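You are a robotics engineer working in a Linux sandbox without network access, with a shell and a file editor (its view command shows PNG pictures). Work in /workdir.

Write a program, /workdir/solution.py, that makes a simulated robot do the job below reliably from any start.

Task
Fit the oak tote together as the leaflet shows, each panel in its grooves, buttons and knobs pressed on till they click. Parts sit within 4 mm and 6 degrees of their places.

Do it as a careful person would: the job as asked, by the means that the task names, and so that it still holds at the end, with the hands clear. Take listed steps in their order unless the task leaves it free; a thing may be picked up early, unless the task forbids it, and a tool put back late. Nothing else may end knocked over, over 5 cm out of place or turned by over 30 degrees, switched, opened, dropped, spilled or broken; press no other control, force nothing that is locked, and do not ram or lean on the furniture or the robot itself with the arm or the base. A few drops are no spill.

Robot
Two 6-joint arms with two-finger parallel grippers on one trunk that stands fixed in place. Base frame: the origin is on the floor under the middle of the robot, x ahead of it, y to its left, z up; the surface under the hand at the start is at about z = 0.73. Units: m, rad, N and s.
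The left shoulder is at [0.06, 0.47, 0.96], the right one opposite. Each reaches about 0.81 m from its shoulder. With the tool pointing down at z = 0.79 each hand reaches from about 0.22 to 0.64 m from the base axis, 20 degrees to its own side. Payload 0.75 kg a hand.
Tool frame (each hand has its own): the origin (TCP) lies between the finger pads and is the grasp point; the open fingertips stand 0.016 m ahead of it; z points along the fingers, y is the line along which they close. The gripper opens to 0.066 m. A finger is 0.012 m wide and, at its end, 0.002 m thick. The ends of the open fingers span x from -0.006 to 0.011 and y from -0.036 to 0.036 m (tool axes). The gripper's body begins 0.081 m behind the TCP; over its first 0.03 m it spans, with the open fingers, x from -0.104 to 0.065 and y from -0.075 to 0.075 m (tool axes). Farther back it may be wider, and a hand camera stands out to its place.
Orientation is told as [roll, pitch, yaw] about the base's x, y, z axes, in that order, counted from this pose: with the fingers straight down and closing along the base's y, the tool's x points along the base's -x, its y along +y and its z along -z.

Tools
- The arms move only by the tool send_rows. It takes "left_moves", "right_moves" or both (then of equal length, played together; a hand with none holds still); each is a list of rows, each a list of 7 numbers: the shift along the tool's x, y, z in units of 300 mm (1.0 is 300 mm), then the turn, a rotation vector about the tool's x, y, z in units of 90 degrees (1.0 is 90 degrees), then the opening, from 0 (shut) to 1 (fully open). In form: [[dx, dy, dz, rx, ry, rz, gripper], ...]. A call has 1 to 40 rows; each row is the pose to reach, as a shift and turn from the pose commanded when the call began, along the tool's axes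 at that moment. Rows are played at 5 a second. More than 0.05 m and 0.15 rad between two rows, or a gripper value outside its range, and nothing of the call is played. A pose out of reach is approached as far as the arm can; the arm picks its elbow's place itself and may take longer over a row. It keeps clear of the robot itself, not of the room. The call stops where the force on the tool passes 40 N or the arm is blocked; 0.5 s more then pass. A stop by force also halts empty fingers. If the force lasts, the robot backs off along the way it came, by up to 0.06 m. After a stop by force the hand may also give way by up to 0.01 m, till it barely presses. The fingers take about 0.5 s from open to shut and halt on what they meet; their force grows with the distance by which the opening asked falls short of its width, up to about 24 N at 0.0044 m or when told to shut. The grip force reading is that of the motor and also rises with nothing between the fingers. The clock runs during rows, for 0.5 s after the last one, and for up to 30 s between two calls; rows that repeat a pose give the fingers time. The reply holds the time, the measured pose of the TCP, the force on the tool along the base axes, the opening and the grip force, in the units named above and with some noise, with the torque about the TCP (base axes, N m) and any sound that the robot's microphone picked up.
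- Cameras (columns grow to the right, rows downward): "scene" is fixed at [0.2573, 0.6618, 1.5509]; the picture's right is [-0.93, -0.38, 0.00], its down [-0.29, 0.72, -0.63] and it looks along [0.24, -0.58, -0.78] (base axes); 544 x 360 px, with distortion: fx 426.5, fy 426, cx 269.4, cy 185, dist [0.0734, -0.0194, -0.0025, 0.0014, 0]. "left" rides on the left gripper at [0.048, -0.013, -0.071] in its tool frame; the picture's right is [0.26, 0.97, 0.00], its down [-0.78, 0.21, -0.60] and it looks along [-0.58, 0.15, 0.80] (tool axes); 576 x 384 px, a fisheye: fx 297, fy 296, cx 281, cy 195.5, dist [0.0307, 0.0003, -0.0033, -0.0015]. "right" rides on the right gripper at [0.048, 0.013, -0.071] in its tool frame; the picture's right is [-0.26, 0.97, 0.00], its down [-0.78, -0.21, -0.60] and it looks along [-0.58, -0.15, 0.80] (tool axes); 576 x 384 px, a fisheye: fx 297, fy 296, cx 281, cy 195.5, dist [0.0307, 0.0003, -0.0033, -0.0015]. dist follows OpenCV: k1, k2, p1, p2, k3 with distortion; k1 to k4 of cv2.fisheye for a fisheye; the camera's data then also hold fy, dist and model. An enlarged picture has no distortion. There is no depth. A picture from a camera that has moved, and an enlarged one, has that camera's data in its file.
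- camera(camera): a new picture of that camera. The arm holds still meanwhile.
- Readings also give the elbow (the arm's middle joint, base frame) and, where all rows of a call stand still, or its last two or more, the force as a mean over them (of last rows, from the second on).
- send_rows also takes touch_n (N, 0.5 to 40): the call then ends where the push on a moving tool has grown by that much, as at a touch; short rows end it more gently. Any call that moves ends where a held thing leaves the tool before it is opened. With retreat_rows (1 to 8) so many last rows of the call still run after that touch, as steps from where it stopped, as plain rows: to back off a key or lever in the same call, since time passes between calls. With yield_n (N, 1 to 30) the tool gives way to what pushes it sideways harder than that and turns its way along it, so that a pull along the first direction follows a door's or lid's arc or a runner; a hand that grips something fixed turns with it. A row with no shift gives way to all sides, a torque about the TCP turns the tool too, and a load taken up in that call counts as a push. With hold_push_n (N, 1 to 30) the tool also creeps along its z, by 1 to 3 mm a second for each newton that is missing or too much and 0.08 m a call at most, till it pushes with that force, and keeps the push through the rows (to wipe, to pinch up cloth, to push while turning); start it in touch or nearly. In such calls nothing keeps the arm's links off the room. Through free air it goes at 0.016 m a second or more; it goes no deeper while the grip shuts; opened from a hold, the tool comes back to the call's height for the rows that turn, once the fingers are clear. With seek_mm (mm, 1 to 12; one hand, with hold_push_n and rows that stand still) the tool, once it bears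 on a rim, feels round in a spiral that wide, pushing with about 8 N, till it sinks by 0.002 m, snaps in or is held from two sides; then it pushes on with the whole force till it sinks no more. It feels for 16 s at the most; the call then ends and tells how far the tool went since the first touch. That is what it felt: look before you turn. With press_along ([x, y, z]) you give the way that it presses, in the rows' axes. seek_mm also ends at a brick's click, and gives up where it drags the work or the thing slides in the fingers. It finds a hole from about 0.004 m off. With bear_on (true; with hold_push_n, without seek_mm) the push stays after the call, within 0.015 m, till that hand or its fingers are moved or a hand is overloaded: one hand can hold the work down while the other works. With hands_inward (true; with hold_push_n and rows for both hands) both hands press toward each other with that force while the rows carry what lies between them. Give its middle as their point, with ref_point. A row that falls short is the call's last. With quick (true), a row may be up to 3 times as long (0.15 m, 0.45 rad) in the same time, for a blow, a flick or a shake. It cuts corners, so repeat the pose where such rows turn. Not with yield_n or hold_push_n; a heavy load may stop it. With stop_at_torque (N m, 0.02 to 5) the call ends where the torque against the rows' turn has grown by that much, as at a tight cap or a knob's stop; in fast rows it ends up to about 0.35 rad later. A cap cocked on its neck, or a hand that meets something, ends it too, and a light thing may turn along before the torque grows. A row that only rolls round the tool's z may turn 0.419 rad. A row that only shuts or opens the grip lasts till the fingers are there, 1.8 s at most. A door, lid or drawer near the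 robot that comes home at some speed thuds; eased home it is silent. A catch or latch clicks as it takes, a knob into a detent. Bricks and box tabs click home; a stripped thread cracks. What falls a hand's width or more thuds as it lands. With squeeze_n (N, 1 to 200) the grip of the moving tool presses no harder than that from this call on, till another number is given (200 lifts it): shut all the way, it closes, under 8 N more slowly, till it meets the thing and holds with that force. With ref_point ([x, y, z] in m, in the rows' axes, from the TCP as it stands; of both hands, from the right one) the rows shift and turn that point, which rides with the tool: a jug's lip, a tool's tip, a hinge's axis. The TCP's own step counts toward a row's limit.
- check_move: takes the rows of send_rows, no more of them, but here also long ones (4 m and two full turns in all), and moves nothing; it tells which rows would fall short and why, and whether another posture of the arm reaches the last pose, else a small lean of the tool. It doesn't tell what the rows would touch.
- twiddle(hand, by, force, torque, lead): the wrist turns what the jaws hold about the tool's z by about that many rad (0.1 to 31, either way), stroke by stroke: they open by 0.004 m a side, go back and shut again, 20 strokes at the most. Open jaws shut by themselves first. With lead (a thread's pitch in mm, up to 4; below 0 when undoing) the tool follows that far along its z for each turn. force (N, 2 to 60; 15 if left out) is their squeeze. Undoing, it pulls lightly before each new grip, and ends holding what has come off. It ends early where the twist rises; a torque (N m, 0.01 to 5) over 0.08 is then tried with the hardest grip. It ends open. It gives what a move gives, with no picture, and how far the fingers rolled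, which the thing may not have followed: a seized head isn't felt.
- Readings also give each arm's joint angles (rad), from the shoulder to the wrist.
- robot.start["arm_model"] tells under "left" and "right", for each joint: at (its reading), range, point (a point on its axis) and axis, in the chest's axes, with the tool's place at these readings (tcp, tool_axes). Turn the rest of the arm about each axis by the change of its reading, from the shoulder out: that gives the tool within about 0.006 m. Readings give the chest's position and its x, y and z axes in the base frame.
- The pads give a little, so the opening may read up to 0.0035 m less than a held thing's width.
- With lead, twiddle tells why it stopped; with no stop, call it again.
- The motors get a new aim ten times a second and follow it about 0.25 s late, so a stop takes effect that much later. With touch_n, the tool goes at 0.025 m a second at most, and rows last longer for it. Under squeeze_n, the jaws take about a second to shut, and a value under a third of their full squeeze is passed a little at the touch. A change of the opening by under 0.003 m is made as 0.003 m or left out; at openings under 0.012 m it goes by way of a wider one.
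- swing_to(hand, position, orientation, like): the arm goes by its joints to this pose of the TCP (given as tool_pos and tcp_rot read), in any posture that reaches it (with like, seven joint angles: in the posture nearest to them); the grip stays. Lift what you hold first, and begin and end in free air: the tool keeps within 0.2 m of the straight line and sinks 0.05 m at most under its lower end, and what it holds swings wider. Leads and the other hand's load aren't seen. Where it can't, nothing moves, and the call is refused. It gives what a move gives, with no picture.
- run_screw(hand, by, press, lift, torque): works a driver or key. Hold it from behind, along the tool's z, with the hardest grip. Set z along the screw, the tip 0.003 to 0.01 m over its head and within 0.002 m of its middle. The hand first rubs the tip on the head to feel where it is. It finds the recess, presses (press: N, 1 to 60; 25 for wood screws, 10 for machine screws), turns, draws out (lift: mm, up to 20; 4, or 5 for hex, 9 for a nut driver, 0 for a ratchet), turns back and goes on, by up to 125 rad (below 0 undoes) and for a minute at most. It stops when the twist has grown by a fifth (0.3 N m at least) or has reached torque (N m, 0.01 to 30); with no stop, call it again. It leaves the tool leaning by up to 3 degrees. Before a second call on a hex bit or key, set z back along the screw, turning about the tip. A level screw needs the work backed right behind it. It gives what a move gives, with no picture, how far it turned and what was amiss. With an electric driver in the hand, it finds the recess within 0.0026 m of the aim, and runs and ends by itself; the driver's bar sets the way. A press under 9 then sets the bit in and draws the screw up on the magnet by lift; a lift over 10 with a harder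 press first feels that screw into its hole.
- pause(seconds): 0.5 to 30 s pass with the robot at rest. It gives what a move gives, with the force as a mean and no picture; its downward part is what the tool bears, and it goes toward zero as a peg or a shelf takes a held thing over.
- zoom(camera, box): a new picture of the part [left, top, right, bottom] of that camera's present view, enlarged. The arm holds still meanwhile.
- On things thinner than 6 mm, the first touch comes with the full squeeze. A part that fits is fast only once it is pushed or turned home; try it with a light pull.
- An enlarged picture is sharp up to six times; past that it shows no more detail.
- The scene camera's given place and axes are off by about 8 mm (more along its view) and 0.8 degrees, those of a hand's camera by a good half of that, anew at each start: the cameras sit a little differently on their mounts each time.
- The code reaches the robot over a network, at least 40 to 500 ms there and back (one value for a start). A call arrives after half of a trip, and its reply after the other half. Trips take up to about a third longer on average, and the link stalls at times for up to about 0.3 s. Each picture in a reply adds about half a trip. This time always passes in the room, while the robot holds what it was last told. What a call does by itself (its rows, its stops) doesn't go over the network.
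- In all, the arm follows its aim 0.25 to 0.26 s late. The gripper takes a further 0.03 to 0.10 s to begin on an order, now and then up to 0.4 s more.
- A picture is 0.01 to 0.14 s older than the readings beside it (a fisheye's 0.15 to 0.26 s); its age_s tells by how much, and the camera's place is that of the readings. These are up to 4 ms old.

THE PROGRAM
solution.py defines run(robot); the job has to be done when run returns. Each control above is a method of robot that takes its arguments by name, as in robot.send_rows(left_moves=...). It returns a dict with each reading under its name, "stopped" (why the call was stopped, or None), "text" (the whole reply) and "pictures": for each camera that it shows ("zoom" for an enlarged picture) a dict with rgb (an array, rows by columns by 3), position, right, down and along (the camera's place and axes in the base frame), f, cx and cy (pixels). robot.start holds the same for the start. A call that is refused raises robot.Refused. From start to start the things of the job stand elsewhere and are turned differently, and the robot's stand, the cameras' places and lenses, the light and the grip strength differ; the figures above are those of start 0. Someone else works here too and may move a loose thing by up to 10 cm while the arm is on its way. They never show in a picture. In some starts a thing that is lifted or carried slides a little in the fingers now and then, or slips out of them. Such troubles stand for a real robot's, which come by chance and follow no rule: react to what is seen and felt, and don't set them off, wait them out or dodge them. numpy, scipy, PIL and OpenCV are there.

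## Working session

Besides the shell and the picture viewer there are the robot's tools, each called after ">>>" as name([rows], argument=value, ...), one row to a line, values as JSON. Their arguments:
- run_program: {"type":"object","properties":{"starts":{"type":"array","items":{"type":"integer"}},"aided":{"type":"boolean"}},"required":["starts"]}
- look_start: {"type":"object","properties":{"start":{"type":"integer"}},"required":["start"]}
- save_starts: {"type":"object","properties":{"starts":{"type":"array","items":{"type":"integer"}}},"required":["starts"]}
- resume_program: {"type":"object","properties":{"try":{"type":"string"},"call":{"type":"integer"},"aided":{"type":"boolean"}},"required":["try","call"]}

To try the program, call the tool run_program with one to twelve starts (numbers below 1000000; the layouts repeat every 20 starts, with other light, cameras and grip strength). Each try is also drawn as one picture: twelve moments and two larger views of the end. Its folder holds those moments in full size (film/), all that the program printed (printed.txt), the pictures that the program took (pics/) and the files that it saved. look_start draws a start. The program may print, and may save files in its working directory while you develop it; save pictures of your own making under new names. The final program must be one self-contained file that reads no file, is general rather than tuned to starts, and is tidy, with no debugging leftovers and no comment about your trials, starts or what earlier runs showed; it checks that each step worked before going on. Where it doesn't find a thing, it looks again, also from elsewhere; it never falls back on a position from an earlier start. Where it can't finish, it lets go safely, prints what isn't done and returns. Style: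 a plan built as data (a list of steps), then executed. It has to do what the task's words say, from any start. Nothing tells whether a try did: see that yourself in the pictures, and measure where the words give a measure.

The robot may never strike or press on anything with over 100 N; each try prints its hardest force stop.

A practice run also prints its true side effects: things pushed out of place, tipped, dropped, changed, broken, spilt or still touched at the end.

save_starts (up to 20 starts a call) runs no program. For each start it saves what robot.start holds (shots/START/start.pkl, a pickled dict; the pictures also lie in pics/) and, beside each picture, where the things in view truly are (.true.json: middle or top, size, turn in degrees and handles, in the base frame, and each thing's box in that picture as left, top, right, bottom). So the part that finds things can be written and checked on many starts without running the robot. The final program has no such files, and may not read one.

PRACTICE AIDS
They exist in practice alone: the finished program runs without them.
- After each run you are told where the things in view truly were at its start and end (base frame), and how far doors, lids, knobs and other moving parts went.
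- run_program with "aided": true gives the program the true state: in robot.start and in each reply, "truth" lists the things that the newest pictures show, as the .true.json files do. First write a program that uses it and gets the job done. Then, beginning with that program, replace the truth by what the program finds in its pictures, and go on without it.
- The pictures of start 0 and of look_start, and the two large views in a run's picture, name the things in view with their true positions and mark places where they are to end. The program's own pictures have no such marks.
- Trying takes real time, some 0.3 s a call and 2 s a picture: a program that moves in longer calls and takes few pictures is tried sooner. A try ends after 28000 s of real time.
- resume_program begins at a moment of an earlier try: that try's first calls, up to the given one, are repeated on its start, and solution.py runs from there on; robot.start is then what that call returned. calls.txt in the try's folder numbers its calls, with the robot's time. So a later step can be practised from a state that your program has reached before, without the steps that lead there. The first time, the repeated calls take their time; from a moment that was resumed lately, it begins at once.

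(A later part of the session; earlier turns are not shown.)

View /workdir/tmp/a.png

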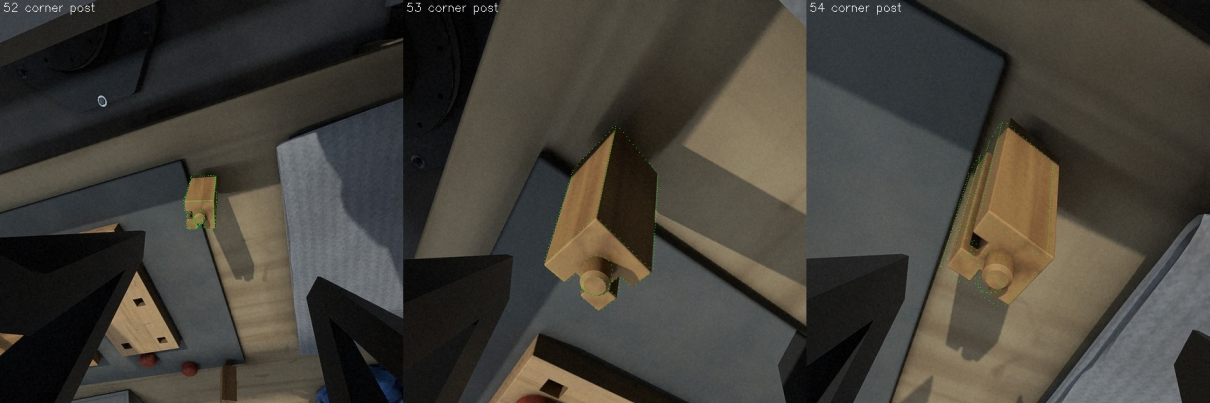

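```bash
cd /workdir && wc -l src/*.py x_*.py
```

```text
   202 src/a_geom.py
   112 src/b_kin.py
   279 src/c_fit.py
   165 src/d_kit.py
   261 src/e_arm.py
   216 src/f_room.py
    98 src/g_find.py
   104 src/g_plan_view.py
   205 src/g_search.py
   242 src/h_plan.py
   167 src/i_hands.py
   444 src/j_job.py
    40 x_cal.py
     8 x_com.py
    52 x_dbg.py
    32 x_e1.py
    43 x_e2.py
    99 x_hooks.py
    16 x_run.py
     1 x_truth.py
  2786 total
```

```bash
cd /workdir && cat src/a_geom.py src/c_fit.py src/d_kit.py
```

```text
import itertools
import math
from collections import Counter

import cv2
import numpy as np
from scipy import ndimage
from scipy.linalg import block_diag
from scipy.sparse.csgraph import dijkstra
from scipy.spatial import ConvexHull
from scipy.spatial.distance import cdist
from scipy.spatial.transform import Rotation

# --------------------------------------------------------------------------------------
# Poses (4 x 4 matrices, metres) and cameras
# --------------------------------------------------------------------------------------
EX, EY, EZ = np.eye(3)
MM = 0.001
DEG = math.pi / 180
TOOL_DOWN = np.diag([-1.0, 1.0, -1.0])


def unit(v):
    v = np.asarray(v, float)
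    return v / (np.linalg.norm(v, axis=-1, keepdims=True) + 1e-12)


def norm(v):
    return float(np.linalg.norm(v))


def first(pair):
    return pair[0]


def wrap(angle, period=2 * math.pi):
    return (angle + period / 2) % period - period / 2


def rot(vec):
    return cv2.Rodrigues(np.asarray(vec, float).reshape(3, 1))[0]


def about(axis, angles):
    """Rotations about the x, y or z axis (0, 1, 2) for an array of angles."""
    angles = np.asarray(angles, float)
    R = np.zeros(angles.shape + (3, 3))
    i, j = (axis + 1) % 3, (axis + 2) % 3
    R[..., axis, axis] = 1
    R[..., i, i] = R[..., j, j] = np.cos(angles)
    R[..., j, i] = np.sin(angles)
    R[..., i, j] = -R[..., j, i]
    return R


def rotvec(R):
    return Rotation.from_matrix(R[..., :3, :3]).as_rotvec()


def pose(R=None, p=(0, 0, 0)):
    """A pose, or an array of poses, from rotations and places."""
    R, p = np.eye(3) if R is None else R[..., :3, :3], np.asarray(p, float)
    T = np.zeros(np.broadcast_shapes(R.shape[:-2], p.shape[:-1]) + (4, 4))
    T[..., :3, :3], T[..., :3, 3], T[..., 3, 3] = R, p, 1
    return T


def shift(x=0.0, y=0.0, z=0.0):
    return pose(None, (x, y, z))


def upright(p, yaw=0.0):
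    return pose(about(2, yaw), p)


def moved(T, d):
    return pose(T, T[..., :3, 3] + d)


def inv(T):
    R = np.swapaxes(T[..., :3, :3], -1, -2)
    return pose(R, -(R @ T[..., :3, 3:])[..., 0])


def apply(T, pts):
    return np.asarray(pts, float) @ T[:3, :3].T + T[:3, 3]


def twist(v, pivot=np.zeros(3)):
    """The motion that turns by v[3:] about the pivot and shifts it by v[:3]."""
    R = rot(v[3:])
    return pose(R, v[:3] + pivot - R @ pivot)


def untwist(T, pivot=np.zeros(3)):
    return np.r_[apply(T, pivot) - pivot, rotvec(T)]


def turns(count):
    return upright((0, 0, 0), np.arange(count) * 2 * math.pi / count)


def yaw_of(T):
    return math.atan2(T[1, 0], T[0, 0])


def turn_between(A, B):
    return np.arccos(np.clip((np.sum(A[..., :3, :3] * B[..., :3, :3], (-1, -2)) - 1) / 2, -1, 1))


def blend(A, B, s):
    return pose(A[:3, :3] @ rot(s * rotvec(A[:3, :3].T @ B[:3, :3])), (1 - s) * A[:3, 3] + s * B[:3, 3])


def axes_from(z, y):
    """Rotation with the given z axis and a y axis as near to y as it can be."""
    z = unit(z)
    y = unit(y - z * np.dot(y, z))
    return np.column_stack([np.cross(y, z), y, z])


def nearest_rotation(M):
    U, _, Vt = np.linalg.svd(M)
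    return U @ Vt


def spread(shifts, turns, axes=np.eye(3)):
    """Covariance of a motion from its standard deviations, in mm and degrees, along the given axes."""
    A = np.kron(np.eye(2), axes[:3, :3])
    return A @ np.diag(np.r_[np.ones(3) * shifts * MM, np.ones(3) * turns * DEG] ** 2) @ A.T


def lever_to(start, end):
    """Turns a twist about one point into the same twist about another."""
    A = np.eye(6)
    A[:3, 3:] = np.cross(np.eye(3), end - start).T
    return A


def carried(cov, start, end):
    """The covariance of a twist about one point, told about another."""
    A = lever_to(start, end)
    return A @ cov @ A.T


class Picture:
    """One picture with its lens; `told` is the camera's pose as the robot gives it, `T` the corrected one."""

    def __init__(self, data):
        self.rgb = np.ascontiguousarray(data["rgb"])
        self.h, self.w = self.rgb.shape[:2]
        self.f = np.array([data["f"], data.get("fy", data["f"])], float)
        self.c = np.array([data["cx"], data["cy"]], float)
        self.fisheye = np.array(data["dist"], float) if data.get("model") == "fisheye" else None
        self.told = pose(nearest_rotation(np.column_stack([data["right"], data["down"], data["along"]])),
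                         data["position"])
        self.T = self.told.copy()
        self.screens = []
        self.tones = None

    def bent(self, t):
        k, t2 = self.fisheye, t * t
        return 1 + t2 * (k[0] + t2 * (k[1] + t2 * (k[2] + t2 * k[3])))

    def pixels(self, P):
        """Pixels of points given in the camera's frame."""
        P = np.asarray(P, float)
        if self.fisheye is None:
            return P[..., :2] / np.maximum(P[..., 2:], 1e-4) * self.f + self.c
        r = np.hypot(P[..., 0], P[..., 1]) + 1e-12
        t = np.minimum(np.arctan2(r, P[..., 2]), 1.6)
        return P[..., :2] * (t * self.bent(t) / r)[..., None] * self.f + self.c

    def rays(self, uv):
        """Unit directions, in the camera's frame, of pixels."""
        flat = (np.asarray(uv, float) - self.c) / self.f
        if self.fisheye is None:
            return unit(np.concatenate([flat, np.ones(flat.shape[:-1] + (1,))], -1))
        t = d = np.linalg.norm(flat, axis=-1) + 1e-12
        for _ in range(8):
            t = d / self.bent(t)
        return np.concatenate([flat * (np.sin(t) / d)[..., None], np.cos(t)[..., None]], -1)

    def project(self, pts):
        return self.pixels(apply(inv(self.T), pts))

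    def on_level(self, uv, z):
        """Where the rays of these pixels meet the level plane at height z."""
        d = self.rays(uv) @ self.T[:3, :3].T
        return self.T[:3, 3] + d * ((z - self.T[2, 3]) / np.minimum(d[..., 2:], -1e-3))

    def inside(self, uv, margin=0):
        return ((uv[..., 0] >= margin) & (uv[..., 0] <= self.w - 1 - margin)
                & (uv[..., 1] >= margin) & (uv[..., 1] <= self.h - 1 - margin))

    def tone(self):
        """The picture in channels in which an edge counts alike in light and in shade."""
        if self.tones is None:
            v = np.log(cv2.GaussianBlur(self.rgb.astype(np.float32), (0, 0), 0.7) + 20)
            chroma = cv2.GaussianBlur(np.dstack([v[..., 0] - v[..., 2], v[..., 0] - v[..., 1]]), (0, 0), 0.8)
            self.tones = np.dstack([v.mean(2), chroma * np.float32([1.0, 1.2])])
        return self.tones


# --------------------------------------------------------------------------------------
# Shapes, and fitting their edges to pictures
# --------------------------------------------------------------------------------------
class Shape:
    """Edges to be seen, convex pieces that hide what lies behind them, and boxes to keep clear of."""

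    def __init__(self, spacing):
        self.spacing = spacing
        self.P, self.D, self.id = np.zeros((0, 3)), np.zeros((0, 3)), np.zeros(0, int)
        self.cores = np.zeros((0, 2, 3))
        self.hulls, self.skins = [], []
        self.bulk = Boxes()
        self.extent = np.zeros((0, 3))

    def add(self, P, D, ids):
        self.P, self.D = np.vstack([self.P, P]), np.vstack([self.D, D])
        self.id = np.r_[self.id, self.id.max(initial=-1) + 1 + ids]
        return self

    def line(self, a, b):
        a, b = np.array(a, float), np.array(b, float)
        n = max(3, int(norm(b - a) / self.spacing))
        return self.add(a + np.outer((np.arange(n) + 1) / (n + 1), b - a), np.tile(unit(b - a), (n, 1)),
                        np.zeros(n, int))

    def loop(self, corners, z):
        for a, b in zip(corners, corners[1:] + corners[:1]):
            self.line((*a, z), (*b, z))
        return self

    def prism(self, corners, z0, z1):
        for c in corners:
            self.line((*c, z0), (*c, z1))
        return self.loop(corners, z0).loop(corners, z1)

    def ring(self, x, y, z, r):
        n = max(16, int(6.3 * r / self.spacing))
        a = np.arange(n) * 2 * math.pi / n
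        return self.add(np.column_stack([x + r * np.cos(a), y + r * np.sin(a), np.full(n, z)]),
                        np.column_stack([-np.sin(a), np.cos(a), 0 * a]), np.arange(n) * 4 // n)

    def hull(self, points):
        planes = ConvexHull(points).equations
        self.hulls.append(planes[np.unique(np.round(planes, 4), axis=0, return_index=True)[1]])
        self.extent = np.vstack([self.extent, points])
        return self

    def lathe(self, profile):
        """A convex body of revolution about the z axis, from (radius, height) pairs."""
        a = np.arange(48) * math.pi / 24
        skin = np.array([[r * math.cos(t), r * math.sin(t), z] for r, z in profile for t in a])
        self.skins.append(skin)
        return self.hull(skin[::4])

    def core(self, lo, hi):
        self.cores = np.vstack([self.cores, [[lo, hi]]])
        self.extent = np.vstack([self.extent, list(itertools.product(*zip(lo, hi)))])
        return self

    def fill(self, lo, hi):
        self.bulk += Boxes.between([lo, hi])
        return self

    def block(self, lo, hi):
        corners = [(lo[0], lo[1]), (hi[0], lo[1]), (hi[0], hi[1]), (lo[0], hi[1])]
        return self.prism(corners, lo[2], hi[2]).core(lo, hi).fill(lo, hi)

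    def edges(self, eye):
        """Points, directions and line numbers of the edges as seen from `eye` (shape's frame)."""
        parts = [(self.P, self.D, self.id)]
        for k, skin in enumerate(self.skins):
            view = axes_from(skin.mean(0) - eye, unit([0.31, 0.57, 0.76]))
            flat = (skin - eye) @ view
            rim = skin[cv2.convexHull((1000 * flat[:, :2] / flat[:, 2:]).astype(np.float32), returnPoints=False)[:, 0]]
            rim = np.vstack([rim, rim[:1]])
            steps = np.diff(rim, axis=0)
            run = np.r_[0, np.cumsum(np.linalg.norm((steps @ view)[:, :2], axis=1))]
            n = max(24, int(run[-1] / self.spacing))
            at = (np.arange(n) + 0.5) / n * run[-1]
            P = np.column_stack([np.interp(at, run, rim[:, i]) for i in range(3)])
            D = unit(steps[np.searchsorted(run, at) - 1] @ view * [1, 1, 0]) @ view.T
            parts.append((P, D, 500 + 10 * k + np.arange(n) * 8 // n))
        return [np.concatenate(x) for x in zip(*parts)]


def square(x, y, hx, hy=None):
    hy = hx if hy is None else hy
    return [(x - hx, y - hy), (x + hx, y - hy), (x + hx, y + hy), (x - hx, y + hy)]


def hidden(eye, pts, solids, slack=0.4 * MM):
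    """Which points are hidden from the eye by these (shape, pose) pairs."""
    out = np.zeros(len(pts), bool)
    for shape, T in solids:
        Ti = inv(T)
        o = apply(Ti, eye)
        d = apply(Ti, pts) - o
        d[np.abs(d) < 1e-9] = 1e-9
        if len(shape.cores):
            t0 = (shape.cores[:, 0] + slack - o)[:, None] / d
            t1 = (shape.cores[:, 1] - slack - o)[:, None] / d
            enter, leave = np.minimum(t0, t1).max(2), np.maximum(t0, t1).min(2)
            out |= ((enter < leave) & (enter < 1) & (leave > 0)).any(0)
        for planes in shape.hulls:
            rate = d @ planes[:, :3].T
            t = -(planes[:, :3] @ o + planes[:, 3] + slack) / np.where(np.abs(rate) < 1e-12, 1e-12, rate)
            enter, leave = np.where(rate < 0, t, -1).max(1), np.where(rate < 0, 9, t).min(1)
            out |= (enter < leave) & (enter < 1) & (leave > 0)
    return out


def in_view(pic, solids):
    """The solids that may show in the picture."""
    Ti, out = inv(pic.T), []
    for shape, T in solids:
        if len(shape.extent):
            C = apply(Ti @ T, shape.extent)
            uv = pic.pixels(C)
            if (C[:, 2] > 0).any() and (uv.max(0) > 0).all() and (uv.min(0) < (pic.w, pic.h)).all():
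                out.append((shape, T))
    return out


def sample(image, uv):
    flat = uv.reshape(len(uv), -1, 2).astype(np.float32)
    out = cv2.remap(image, flat, None, cv2.INTER_LINEAR, borderMode=cv2.BORDER_REPLICATE)
    return out.reshape(uv.shape[:-1] + image.shape[2:])


def edge_points(pic, movers, solids, limit):
    """Visible edge points of the movers: place, pixel, normal in the picture, line number."""
    eye = pic.T[:3, 3]
    parts = []
    for k, (shape, T) in enumerate(movers):
        P, D, ids = shape.edges(apply(inv(T), eye))
        parts.append((apply(T, P), D @ T[:3, :3].T, ids + 1000 * k))
    P, D, ids = (np.concatenate(x) for x in zip(*parts))
    C = apply(inv(pic.T), P)
    uv = pic.pixels(C)
    step = pic.project(P + D * 1e-4) - uv
    size = np.linalg.norm(step, axis=1) * np.linalg.norm(C, axis=1) / pic.f[0] / 1e-4
    keep = np.flatnonzero((C[:, 2] > 0.015) & pic.inside(uv, 5) & (size > 0.2))
    cells = np.floor(uv[keep] / 3).astype(int) @ [1, 1000] + ids[keep] * 1000000
    keep = keep[np.sort(np.unique(cells, return_index=True)[1])]
    keep = keep[~hidden(eye, P[keep], movers)]
    keep = keep[~hidden(eye, P[keep], solids + [(s, pic.T @ T) for s, T in pic.screens])]
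    if len(keep) > limit:
        keep = keep[np.linspace(0, len(keep) - 1, limit).astype(int)]
    tangent = unit(step[keep])
    return P[keep], uv[keep], np.column_stack([-tangent[:, 1], tangent[:, 0]]), ids[keep]


def edge_candidates(pic, uv, normal, reach, most=5):
    """For each point, the offsets along its normal at which an edge crosses, and their strengths."""
    across = np.arange(-reach - 2, reach + 3, dtype=float)
    tangent = np.column_stack([normal[:, 1], -normal[:, 0]])
    grid = (uv[:, None, None] + normal[:, None, None] * across[None, :, None, None]
            + tangent[:, None, None] * np.array([-2.0, 0.0, 2.0])[None, None, :, None])
    strip = sample(pic.tone(), grid)
    line = strip.mean(2)
    g = np.linalg.norm(line[:, 2:] - line[:, :-2], axis=-1) / 2
    sideways = np.linalg.norm(strip[:, 2:-2, 2] - strip[:, 2:-2, 0], axis=-1) / 4
    slope = g * np.exp(line[:, 1:-1, 0])
    a, b, c, g = slope[:, :-2], slope[:, 1:-1], slope[:, 2:], g[:, 1:-1]
    strength = g ** 2 / (g ** 2 + 0.02 ** 2) * g / (g + 0.02) * g ** 2 / (g ** 2 + 1.5 * sideways ** 2 + 1e-9)
    strength *= (b > a) & (b >= c)
    offset = across[2:-2] + np.clip(0.5 * (a - c) / np.minimum(a - 2 * b + c, -1e-9), -0.5, 0.5)
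    best = np.argsort(-strength, axis=1)[:, :most]
    return np.take_along_axis(offset, best, 1), np.take_along_axis(strength, best, 1)


def measure(views, movers, pivot, cov, limit, least):
    """For the visible edge points: how a motion shifts them, and where edges were found beside them."""
    rows = []
    for pic, solids in views:
        P, uv, normal, ids = edge_points(pic, movers, solids, limit)
        if len(P) < 4:
            continue
        slope = np.stack([np.sum((pic.project(P + e * 1e-5) - uv) * normal, 1) for e in np.eye(3)], 1) / 1e-5
        J = np.hstack([slope, np.cross(P - pivot, slope)])
        reach = int(np.clip(2.5 * np.percentile(np.sqrt(np.sum(J @ cov * J, 1)), 90), least, 45))
        offset, strength = edge_candidates(pic, uv, normal, reach, 3 + reach // 6)
        pad = ((0, 0), (0, 10 - offset.shape[1]))
        rows.append((J, np.pad(offset, pad), np.pad(strength, pad), ids + 100000 * len(rows)))
    if not rows:
        return None
    J, offset, strength, ids = (np.concatenate(x) for x in zip(*rows))
    used = strength.any(0)
    return (J, offset[:, used], strength[:, used], ids) if used.any() else None


def climb(J, offset, strength, weight, starts, widths, pull):
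    """Moves many guesses at once uphill on the edge agreement; `pull` is the prior's whitened mean."""
    x = starts.astype(np.float32)
    J, offset, strength = (v.astype(np.float32) for v in (J, offset, strength))
    JJ = (J[:, :, None] * J[:, None, :]).reshape(len(J), 36)
    for width in widths:
        r = offset[None] - (x @ J.T)[..., None]
        w = strength * np.exp(np.maximum(-0.5 / width ** 2 * r * r, -20))
        total = w.sum(2)
        k = weight / (total + 0.15) / width ** 2
        H = ((k * total) @ JJ).reshape(-1, 6, 6).astype(float) + np.eye(6)
        x = (x + np.linalg.solve(H, ((k * (w * r).sum(2)) @ J - (x - pull))[..., None])[..., 0]).astype(np.float32)
    r = offset[None] - (x @ J.T)[..., None]
    agree = (strength * np.exp(np.maximum(-0.5 / widths[-1] ** 2 * r * r, -20))).max(2)
    return x, H, agree


class Fit:
    """Finds the rigid motion that lays the movers' edges on those in the pictures.

    `cov` is the covariance of that motion (shift, then turn about `pivot`, in base axes).
    `score` is the share of the edges that were found, `support` their amount, `info` the inverse covariance."""

    def __init__(self, pics, movers, solids, pivot, cov, guesses=60, limit=260):
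        self.pivot = pivot = np.array(pivot, float)
        self.motion, self.twist, self.info, self.cov = np.eye(4), np.zeros(6), np.zeros((6, 6)), cov
        self.score = self.support = self.surprise = 0.0
        views = [(pic, in_view(pic, solids)) for pic in pics]
        values, vectors = np.linalg.eigh(cov)
        root = vectors * np.sqrt(np.maximum(values, 1e-14))
        total = np.zeros(6)
        for stage in range(3):
            now = twist(total, pivot)
            data = measure(views, [(s, now @ T) for s, T in movers], pivot + total[:3],
                           cov * (1, 0.01, 0)[stage], limit * (1, 2, 2)[stage], (4, 5, 3)[stage])
            if data is None:
                return
            J, offset, strength, ids = data
            _, index, counts = np.unique(ids, return_inverse=True, return_counts=True)
            weight = (1 / np.sqrt(counts[index])).astype(np.float32)
            J, pull = J @ root, np.linalg.solve(root, -total)
            starts, widths = np.zeros((1, 6)), (1.5, 1.2, 1.0, 1.0) if stage == 1 else (1.0, 0.8, 0.8, 0.8)
            if stage == 0:
                starts = np.random.default_rng(0).normal(size=(guesses, 6)) * np.linspace(0, 1.2, guesses)[:, None]
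                widths = np.geomspace(np.clip(0.35 * np.median(np.linalg.norm(J, axis=1)), 1.5, 6), 1.1, 9)
            x, H, agree = climb(J, offset, strength, weight, starts, widths, pull)
            best = int(np.argmax(agree @ weight - 0.25 * np.sum((x - pull) ** 2, 1)))
            step = root @ x[best]
            total = np.r_[total[:3] + step[:3], rotvec(rot(step[3:]) @ rot(total[3:]))]
        unroot = np.linalg.inv(root)
        self.motion, self.twist = twist(total, pivot), total
        self.info = unroot.T @ (H[best] - np.eye(6)) @ unroot
        self.cov = root @ np.linalg.inv(H[best]) @ root.T
        self.support = float(agree[best] @ weight)
        self.score, self.surprise = self.support / float(weight.sum()), norm(unroot @ total)


class Belief:
    """A joint Gaussian over named small motions about one pivot, narrowed picture by picture."""

    def __init__(self, pivot, priors):
        self.pivot, self.names = pivot, list(priors)
        self.mean, self.cov = np.zeros(6 * len(priors)), block_diag(*priors.values())

    def sum_of(self, names):
        return np.kron([[float(name in names) for name in self.names]], np.eye(6))

    def motion(self, *names):
        return twist(self.sum_of(names) @ self.mean, self.pivot)

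    def doubt(self, *names):
        return self.sum_of(names) @ self.cov @ self.sum_of(names).T

    def observe(self, pic, movers, names, solids, least=0.3):
        """Fits the movers, which the named motions together displace, and takes a good fit in."""
        now = self.motion(*names)
        movers = [(shape, now @ T) for shape, T in movers]
        middle = np.mean([apply(T, shape.extent.mean(0)) for shape, T in movers], 0)
        blur = spread((0.1, 0.1, 0.8), 0.15, axes_from(middle - pic.T[:3, 3], pic.T[:3, 1]))
        before = self.doubt(*names) + carried(blur, middle, self.pivot)
        found = Fit([pic], movers, solids, self.pivot, before)
        if found.score > least and found.support > 3:
            gain = self.cov @ self.sum_of(names).T @ np.linalg.inv(before)
            self.mean = self.mean + gain @ found.twist
            self.cov = self.cov + gain @ (found.cov - before) @ gain.T
        return found


# --------------------------------------------------------------------------------------
# The kit's parts and the hand
# --------------------------------------------------------------------------------------
POST_HALF, TENON_HALF, TENON_LENGTH, PEG_RADIUS = 12.85 * MM, 5.9 * MM, 16.2 * MM, 4.7 * MM
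GROOVE_HALF, GROOVE_DEPTH = 3.35 * MM, 5.8 * MM
CORNER_BODY, CORNER_TOP, TALL_BODY, TALL_TOP = 71.2 * MM, 80.8 * MM, 139.6 * MM, 168.8 * MM
PANEL_HALF = np.array([49.9, 2.9, 34.6]) * MM
BAR_HALF, BAR_NECK, BAR_HOLE = np.array([73, 13, 9.6]) * MM, 43.5 * MM, 5 * MM
BASE_HALF, BOARD, HOLE_HALF, PITCH = np.array([78, 136]) * MM, 19.5 * MM, 6.75 * MM, 116 * MM
MAT, MAT_HALF, STAND_HALF = 9.2 * MM, np.array([178.5, 398]) * MM, np.array([110.2, 54.4]) * MM
BUTTON_PROFILE = np.array([(15, 0), (15.9, 1), (15.9, 12.1), (12.9, 16), (5, 17.8)]) * MM
KNOB_PROFILE = np.array([(12.1, 0), (13.1, 1), (13.1, 19.9), (10.2, 23.9), (4, 25.7)]) * MM
CAP_HOLE = 5.5 * MM
SLOTS = [upright(np.array([46 * k - 115, 0, 39.3]) * MM, math.pi / 2) for k in range(6)]
HOLES = [(x * PITCH / 2, y * PITCH) for x in (-1, 1) for y in (-1, 0, 1)]


def post_shape(grooves, body, top):
    """Origin at the shoulder above the tenon; `grooves` numbers the sides, counted from +x."""
    h, w, d, t, r = POST_HALF, GROOVE_HALF, GROOVE_DEPTH, TENON_HALF, PEG_RADIUS
    shape, outline = Shape(2 * MM), []
    for k in range(4):
        R = about(2, k * math.pi / 2)
        side = [(h, -h), (h, -w), (h - d, -w), (h - d, w), (h, w)] if k in grooves else [(h, -h)]
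        outline += [tuple(R[:2, :2] @ p) for p in side]
        for a, b in [(-h, -w), (w, h)] if k in grooves else [(-h, h)]:
            corners = np.array([R @ (h - d - MM, a, 0), R @ (h, b, body)])
            shape.core(corners.min(0), corners.max(0))
    shape.prism(outline, 0, body).core((d - h, d - h, 0), (h - d, h - d, body)).fill((-h, -h, 0), (h, h, body))
    for corner in square(0, 0, t):
        shape.line((*corner, 1.3 * MM - TENON_LENGTH), (*corner, 0))
    shape.loop(square(0, 0, t), 0).loop(square(0, 0, t - 0.5 * MM), 0.5 * MM - TENON_LENGTH)
    shape.core((0.5 * MM - t, 0.5 * MM - t, -TENON_LENGTH), (t - 0.5 * MM, t - 0.5 * MM, 0))
    shape.fill((-t, -t, -TENON_LENGTH), (t, t, 0)).fill((-r, -r, body), (r, r, top)).ring(0, 0, top, r - 1.2 * MM)
    return shape.lathe([(r, body), (r, top - 1.2 * MM), (r - 1.2 * MM, top)])


def bar_shape():
    shape, (x, y, z) = Shape(2 * MM), BAR_HALF
    for side in (-1, 1):
        lo, hi = sorted((side * BAR_NECK, side * x))
        shape.block((lo, -y, -z), (hi, y, z))
        for face in (-z, z):
            shape.ring(side * PITCH / 2, 0, face, BAR_HOLE)
    return shape.core((-BAR_NECK, 2 * MM - y, 2 * MM - z), (BAR_NECK, y - 2 * MM, z - 2 * MM)).fill(
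        (-BAR_NECK, -y, -z), (BAR_NECK, y, z))


def cap_shape(profile):
    """A button or knob; origin in the middle of its underside."""
    shape, (r, h) = Shape(1.5 * MM).lathe(profile).ring(0, 0, 0, CAP_HOLE), profile.max(0)
    slab = Boxes.between([(-0.92 * r, -0.39 * r, 0), (0.92 * r, 0.39 * r, h)])
    for k in range(4):
        shape.bulk += slab.at(upright((0, 0, 0), k * math.pi / 4))
    return shape


def board_shape(half, holes, hole):
    """Origin in the middle of the top face."""
    shape = Shape(4 * MM).block((-half[0], -half[1], -BOARD), (half[0], half[1], 0))
    shape.spacing = 1.5 * MM
    for x, y in holes:
        shape.loop(square(x, y, hole), 0)
    return shape


def rack_shape(filled):
    """Origin on the mat under the middle of the row of panels."""
    shape, half = Shape(2 * MM), PANEL_HALF[[1, 0, 2]]
    for slot in SLOTS if filled else ():
        shape.block(slot[:3, 3] - half, slot[:3, 3] + half)
    cuts = [-129.5] + [-115 + 46 * k + side * 3.5 for k in range(6) for side in (-1, 1)] + [129.5]
    for y in (-34.8, 34.8):
        for a, b in zip(cuts[::2], cuts[1::2]):
            shape.block(np.array([a, y - 8.3, 0]) * MM, np.array([b, y + 8.3, 21]) * MM)
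    shape.bulk = Boxes.between(np.array([[(-129.5, y - 8.3, 0), (129.5, y + 8.3, 21)] for y in (-34.8, 34.8)]) * MM)
    return shape


def leaflet_shape():
    """Origin in the middle of the lower edge; z runs up the sheet and x points behind it."""
    shape, corners = Shape(5 * MM), [(0, -0.21, 0), (0, 0.21, 0), (0, 0.21, 0.297), (0, -0.21, 0.297)]
    for k in range(4):
        shape.line(corners[k - 1], corners[k])
    return shape.core((0, -0.21, 0), (0.002, 0.21, 0.297)).fill((0, -0.212, -0.005), (0.06, 0.212, 0.3))


GROOVES = {"tall post": (0, 2), "corner post": (0, 1)}
SHAPES = {
    "mat": Shape(5 * MM).loop(square(0, 0, *MAT_HALF), 0).core((*-MAT_HALF, -MAT), (*MAT_HALF, 0)).fill(
        (*-MAT_HALF, -0.04), (*MAT_HALF, 0)),
    "leaflet": leaflet_shape(),
    "base": board_shape(BASE_HALF, HOLES, HOLE_HALF),
    "stand": board_shape(STAND_HALF, [(x * 85 * MM, y * 33 * MM) for x in (-1, 0, 1) for y in (-1, 1)], HOLE_HALF),
    "rack": rack_shape(False),
    "full rack": rack_shape(True),
    "tall post": post_shape(GROOVES["tall post"], TALL_BODY, TALL_TOP),
    "corner post": post_shape(GROOVES["corner post"], CORNER_BODY, CORNER_TOP),
    "panel": Shape(3 * MM).block(-PANEL_HALF, PANEL_HALF),
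    "bar": bar_shape(),
    "button": cap_shape(BUTTON_PROFILE),
    "knob": cap_shape(KNOB_PROFILE),
}

FULL_GAP = 66 * MM
FINGER_BOXES = np.array([[(-5, 0, 8), (11, 5, 16)], [(-8, 0, -2), (12, 9.5, 8)], [(-12, 0, -13), (15, 14.5, -2)],
                         [(-20, 0, -33), (22, 24, -13)], [(-29, 0, -73), (29, 30, -33)]]) * MM
FINGER_CORNERS = np.array([(-1.1, 0, 16), (8.5, 0, 16), (8.5, 2.2, 16), (-1.1, 2.2, 16), (14.4, 14.5, -13),
                           (-21.3, 5.5, -40), (-28, 6.5, -48), (28, 6.5, -50), (21, 24, -33), (-19, 24, -33),
                           (26, 30, -72), (-24, 30, -72), (26, 7, -72), (-24, 7, -72)]) * MM
FINGER_EDGES = np.array([[(-1.1, 0, 16), (8.5, 0, 16)], [(-1.1, 0, 16), (-21.3, 5.5, -40)],
                         [(8.5, 2.15, 16), (14.4, 14.5, -13)]]) * MM
FINGERS = [Shape(MM).hull(FINGER_CORNERS * (1, side, 1)) for side in (-1, 1)]
BODY_BOXES = np.array([[(-25, -77, -103), (28, 77, -72)], [(36, -28, -92), (67, 28, -66)],
                       [(20, -25, -112), (55, 25, -80)], [(-106, -27, -135), (-20, 27, -82)],
                       [(-40, -42, -230), (40, 42, -100)]]) * MM
FOREARM = Shape(MM).block((-0.035, -0.035, 0), (0.035, 0.035, 0.3))
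BODY = Shape(MM)
for lowest, highest in BODY_BOXES:
    BODY.core(lowest, highest).fill(lowest, highest)


def hand_boxes(gap):
    """The hand for one opening, or for an array of them."""
    fingers = (Boxes.between(FINGER_BOXES * (1, side, 1)).at(pose(None, np.multiply.outer(gap, side * EY / 2))) for side in (1, -1))
    return sum(fingers, Boxes()) + BODY.bulk


def finger_edges(gap):
    shape = Shape(MM)
    for side in (-1, 1):
        for a, b in (FINGER_EDGES + (0, gap / 2, 0)) * (1, side, 1):
            shape.line(a, b)
    return shape


class Thing:
    """A part or fixture and where it is taken to be; `signs` counts, side by side, the sightings of a groove."""

    def __init__(self, kind, T):
        self.kind, self.shape, self.T = kind, SHAPES[kind], T
        self.checked = self.placed = self.clicked = False
        self.judged, self.signs = None, np.zeros(4)

    def move_to(self, T):
        """Takes a new pose, in which the sides may be numbered differently."""
        self.T, self.signs = T, np.roll(self.signs, np.argmin(turn_between(T @ turns(4), self.T)))

    def misturned(self):
        """The number of quarter turns by which the grooves were seen to differ from where they are taken to be."""
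        return int(np.argmax([sum(np.roll(self.signs, -k)[list(GROOVES.get(self.kind, ()))]) for k in range(4)]))

    def middle(self):
        return apply(self.T, (self.shape.extent.min(0) + self.shape.extent.max(0)) / 2)

    def size(self):
        return norm(np.ptp(self.shape.extent, axis=0))

    def corners(self):
        return apply(self.T, self.shape.extent)

    def solid(self):
        return self.shape, self.T
```

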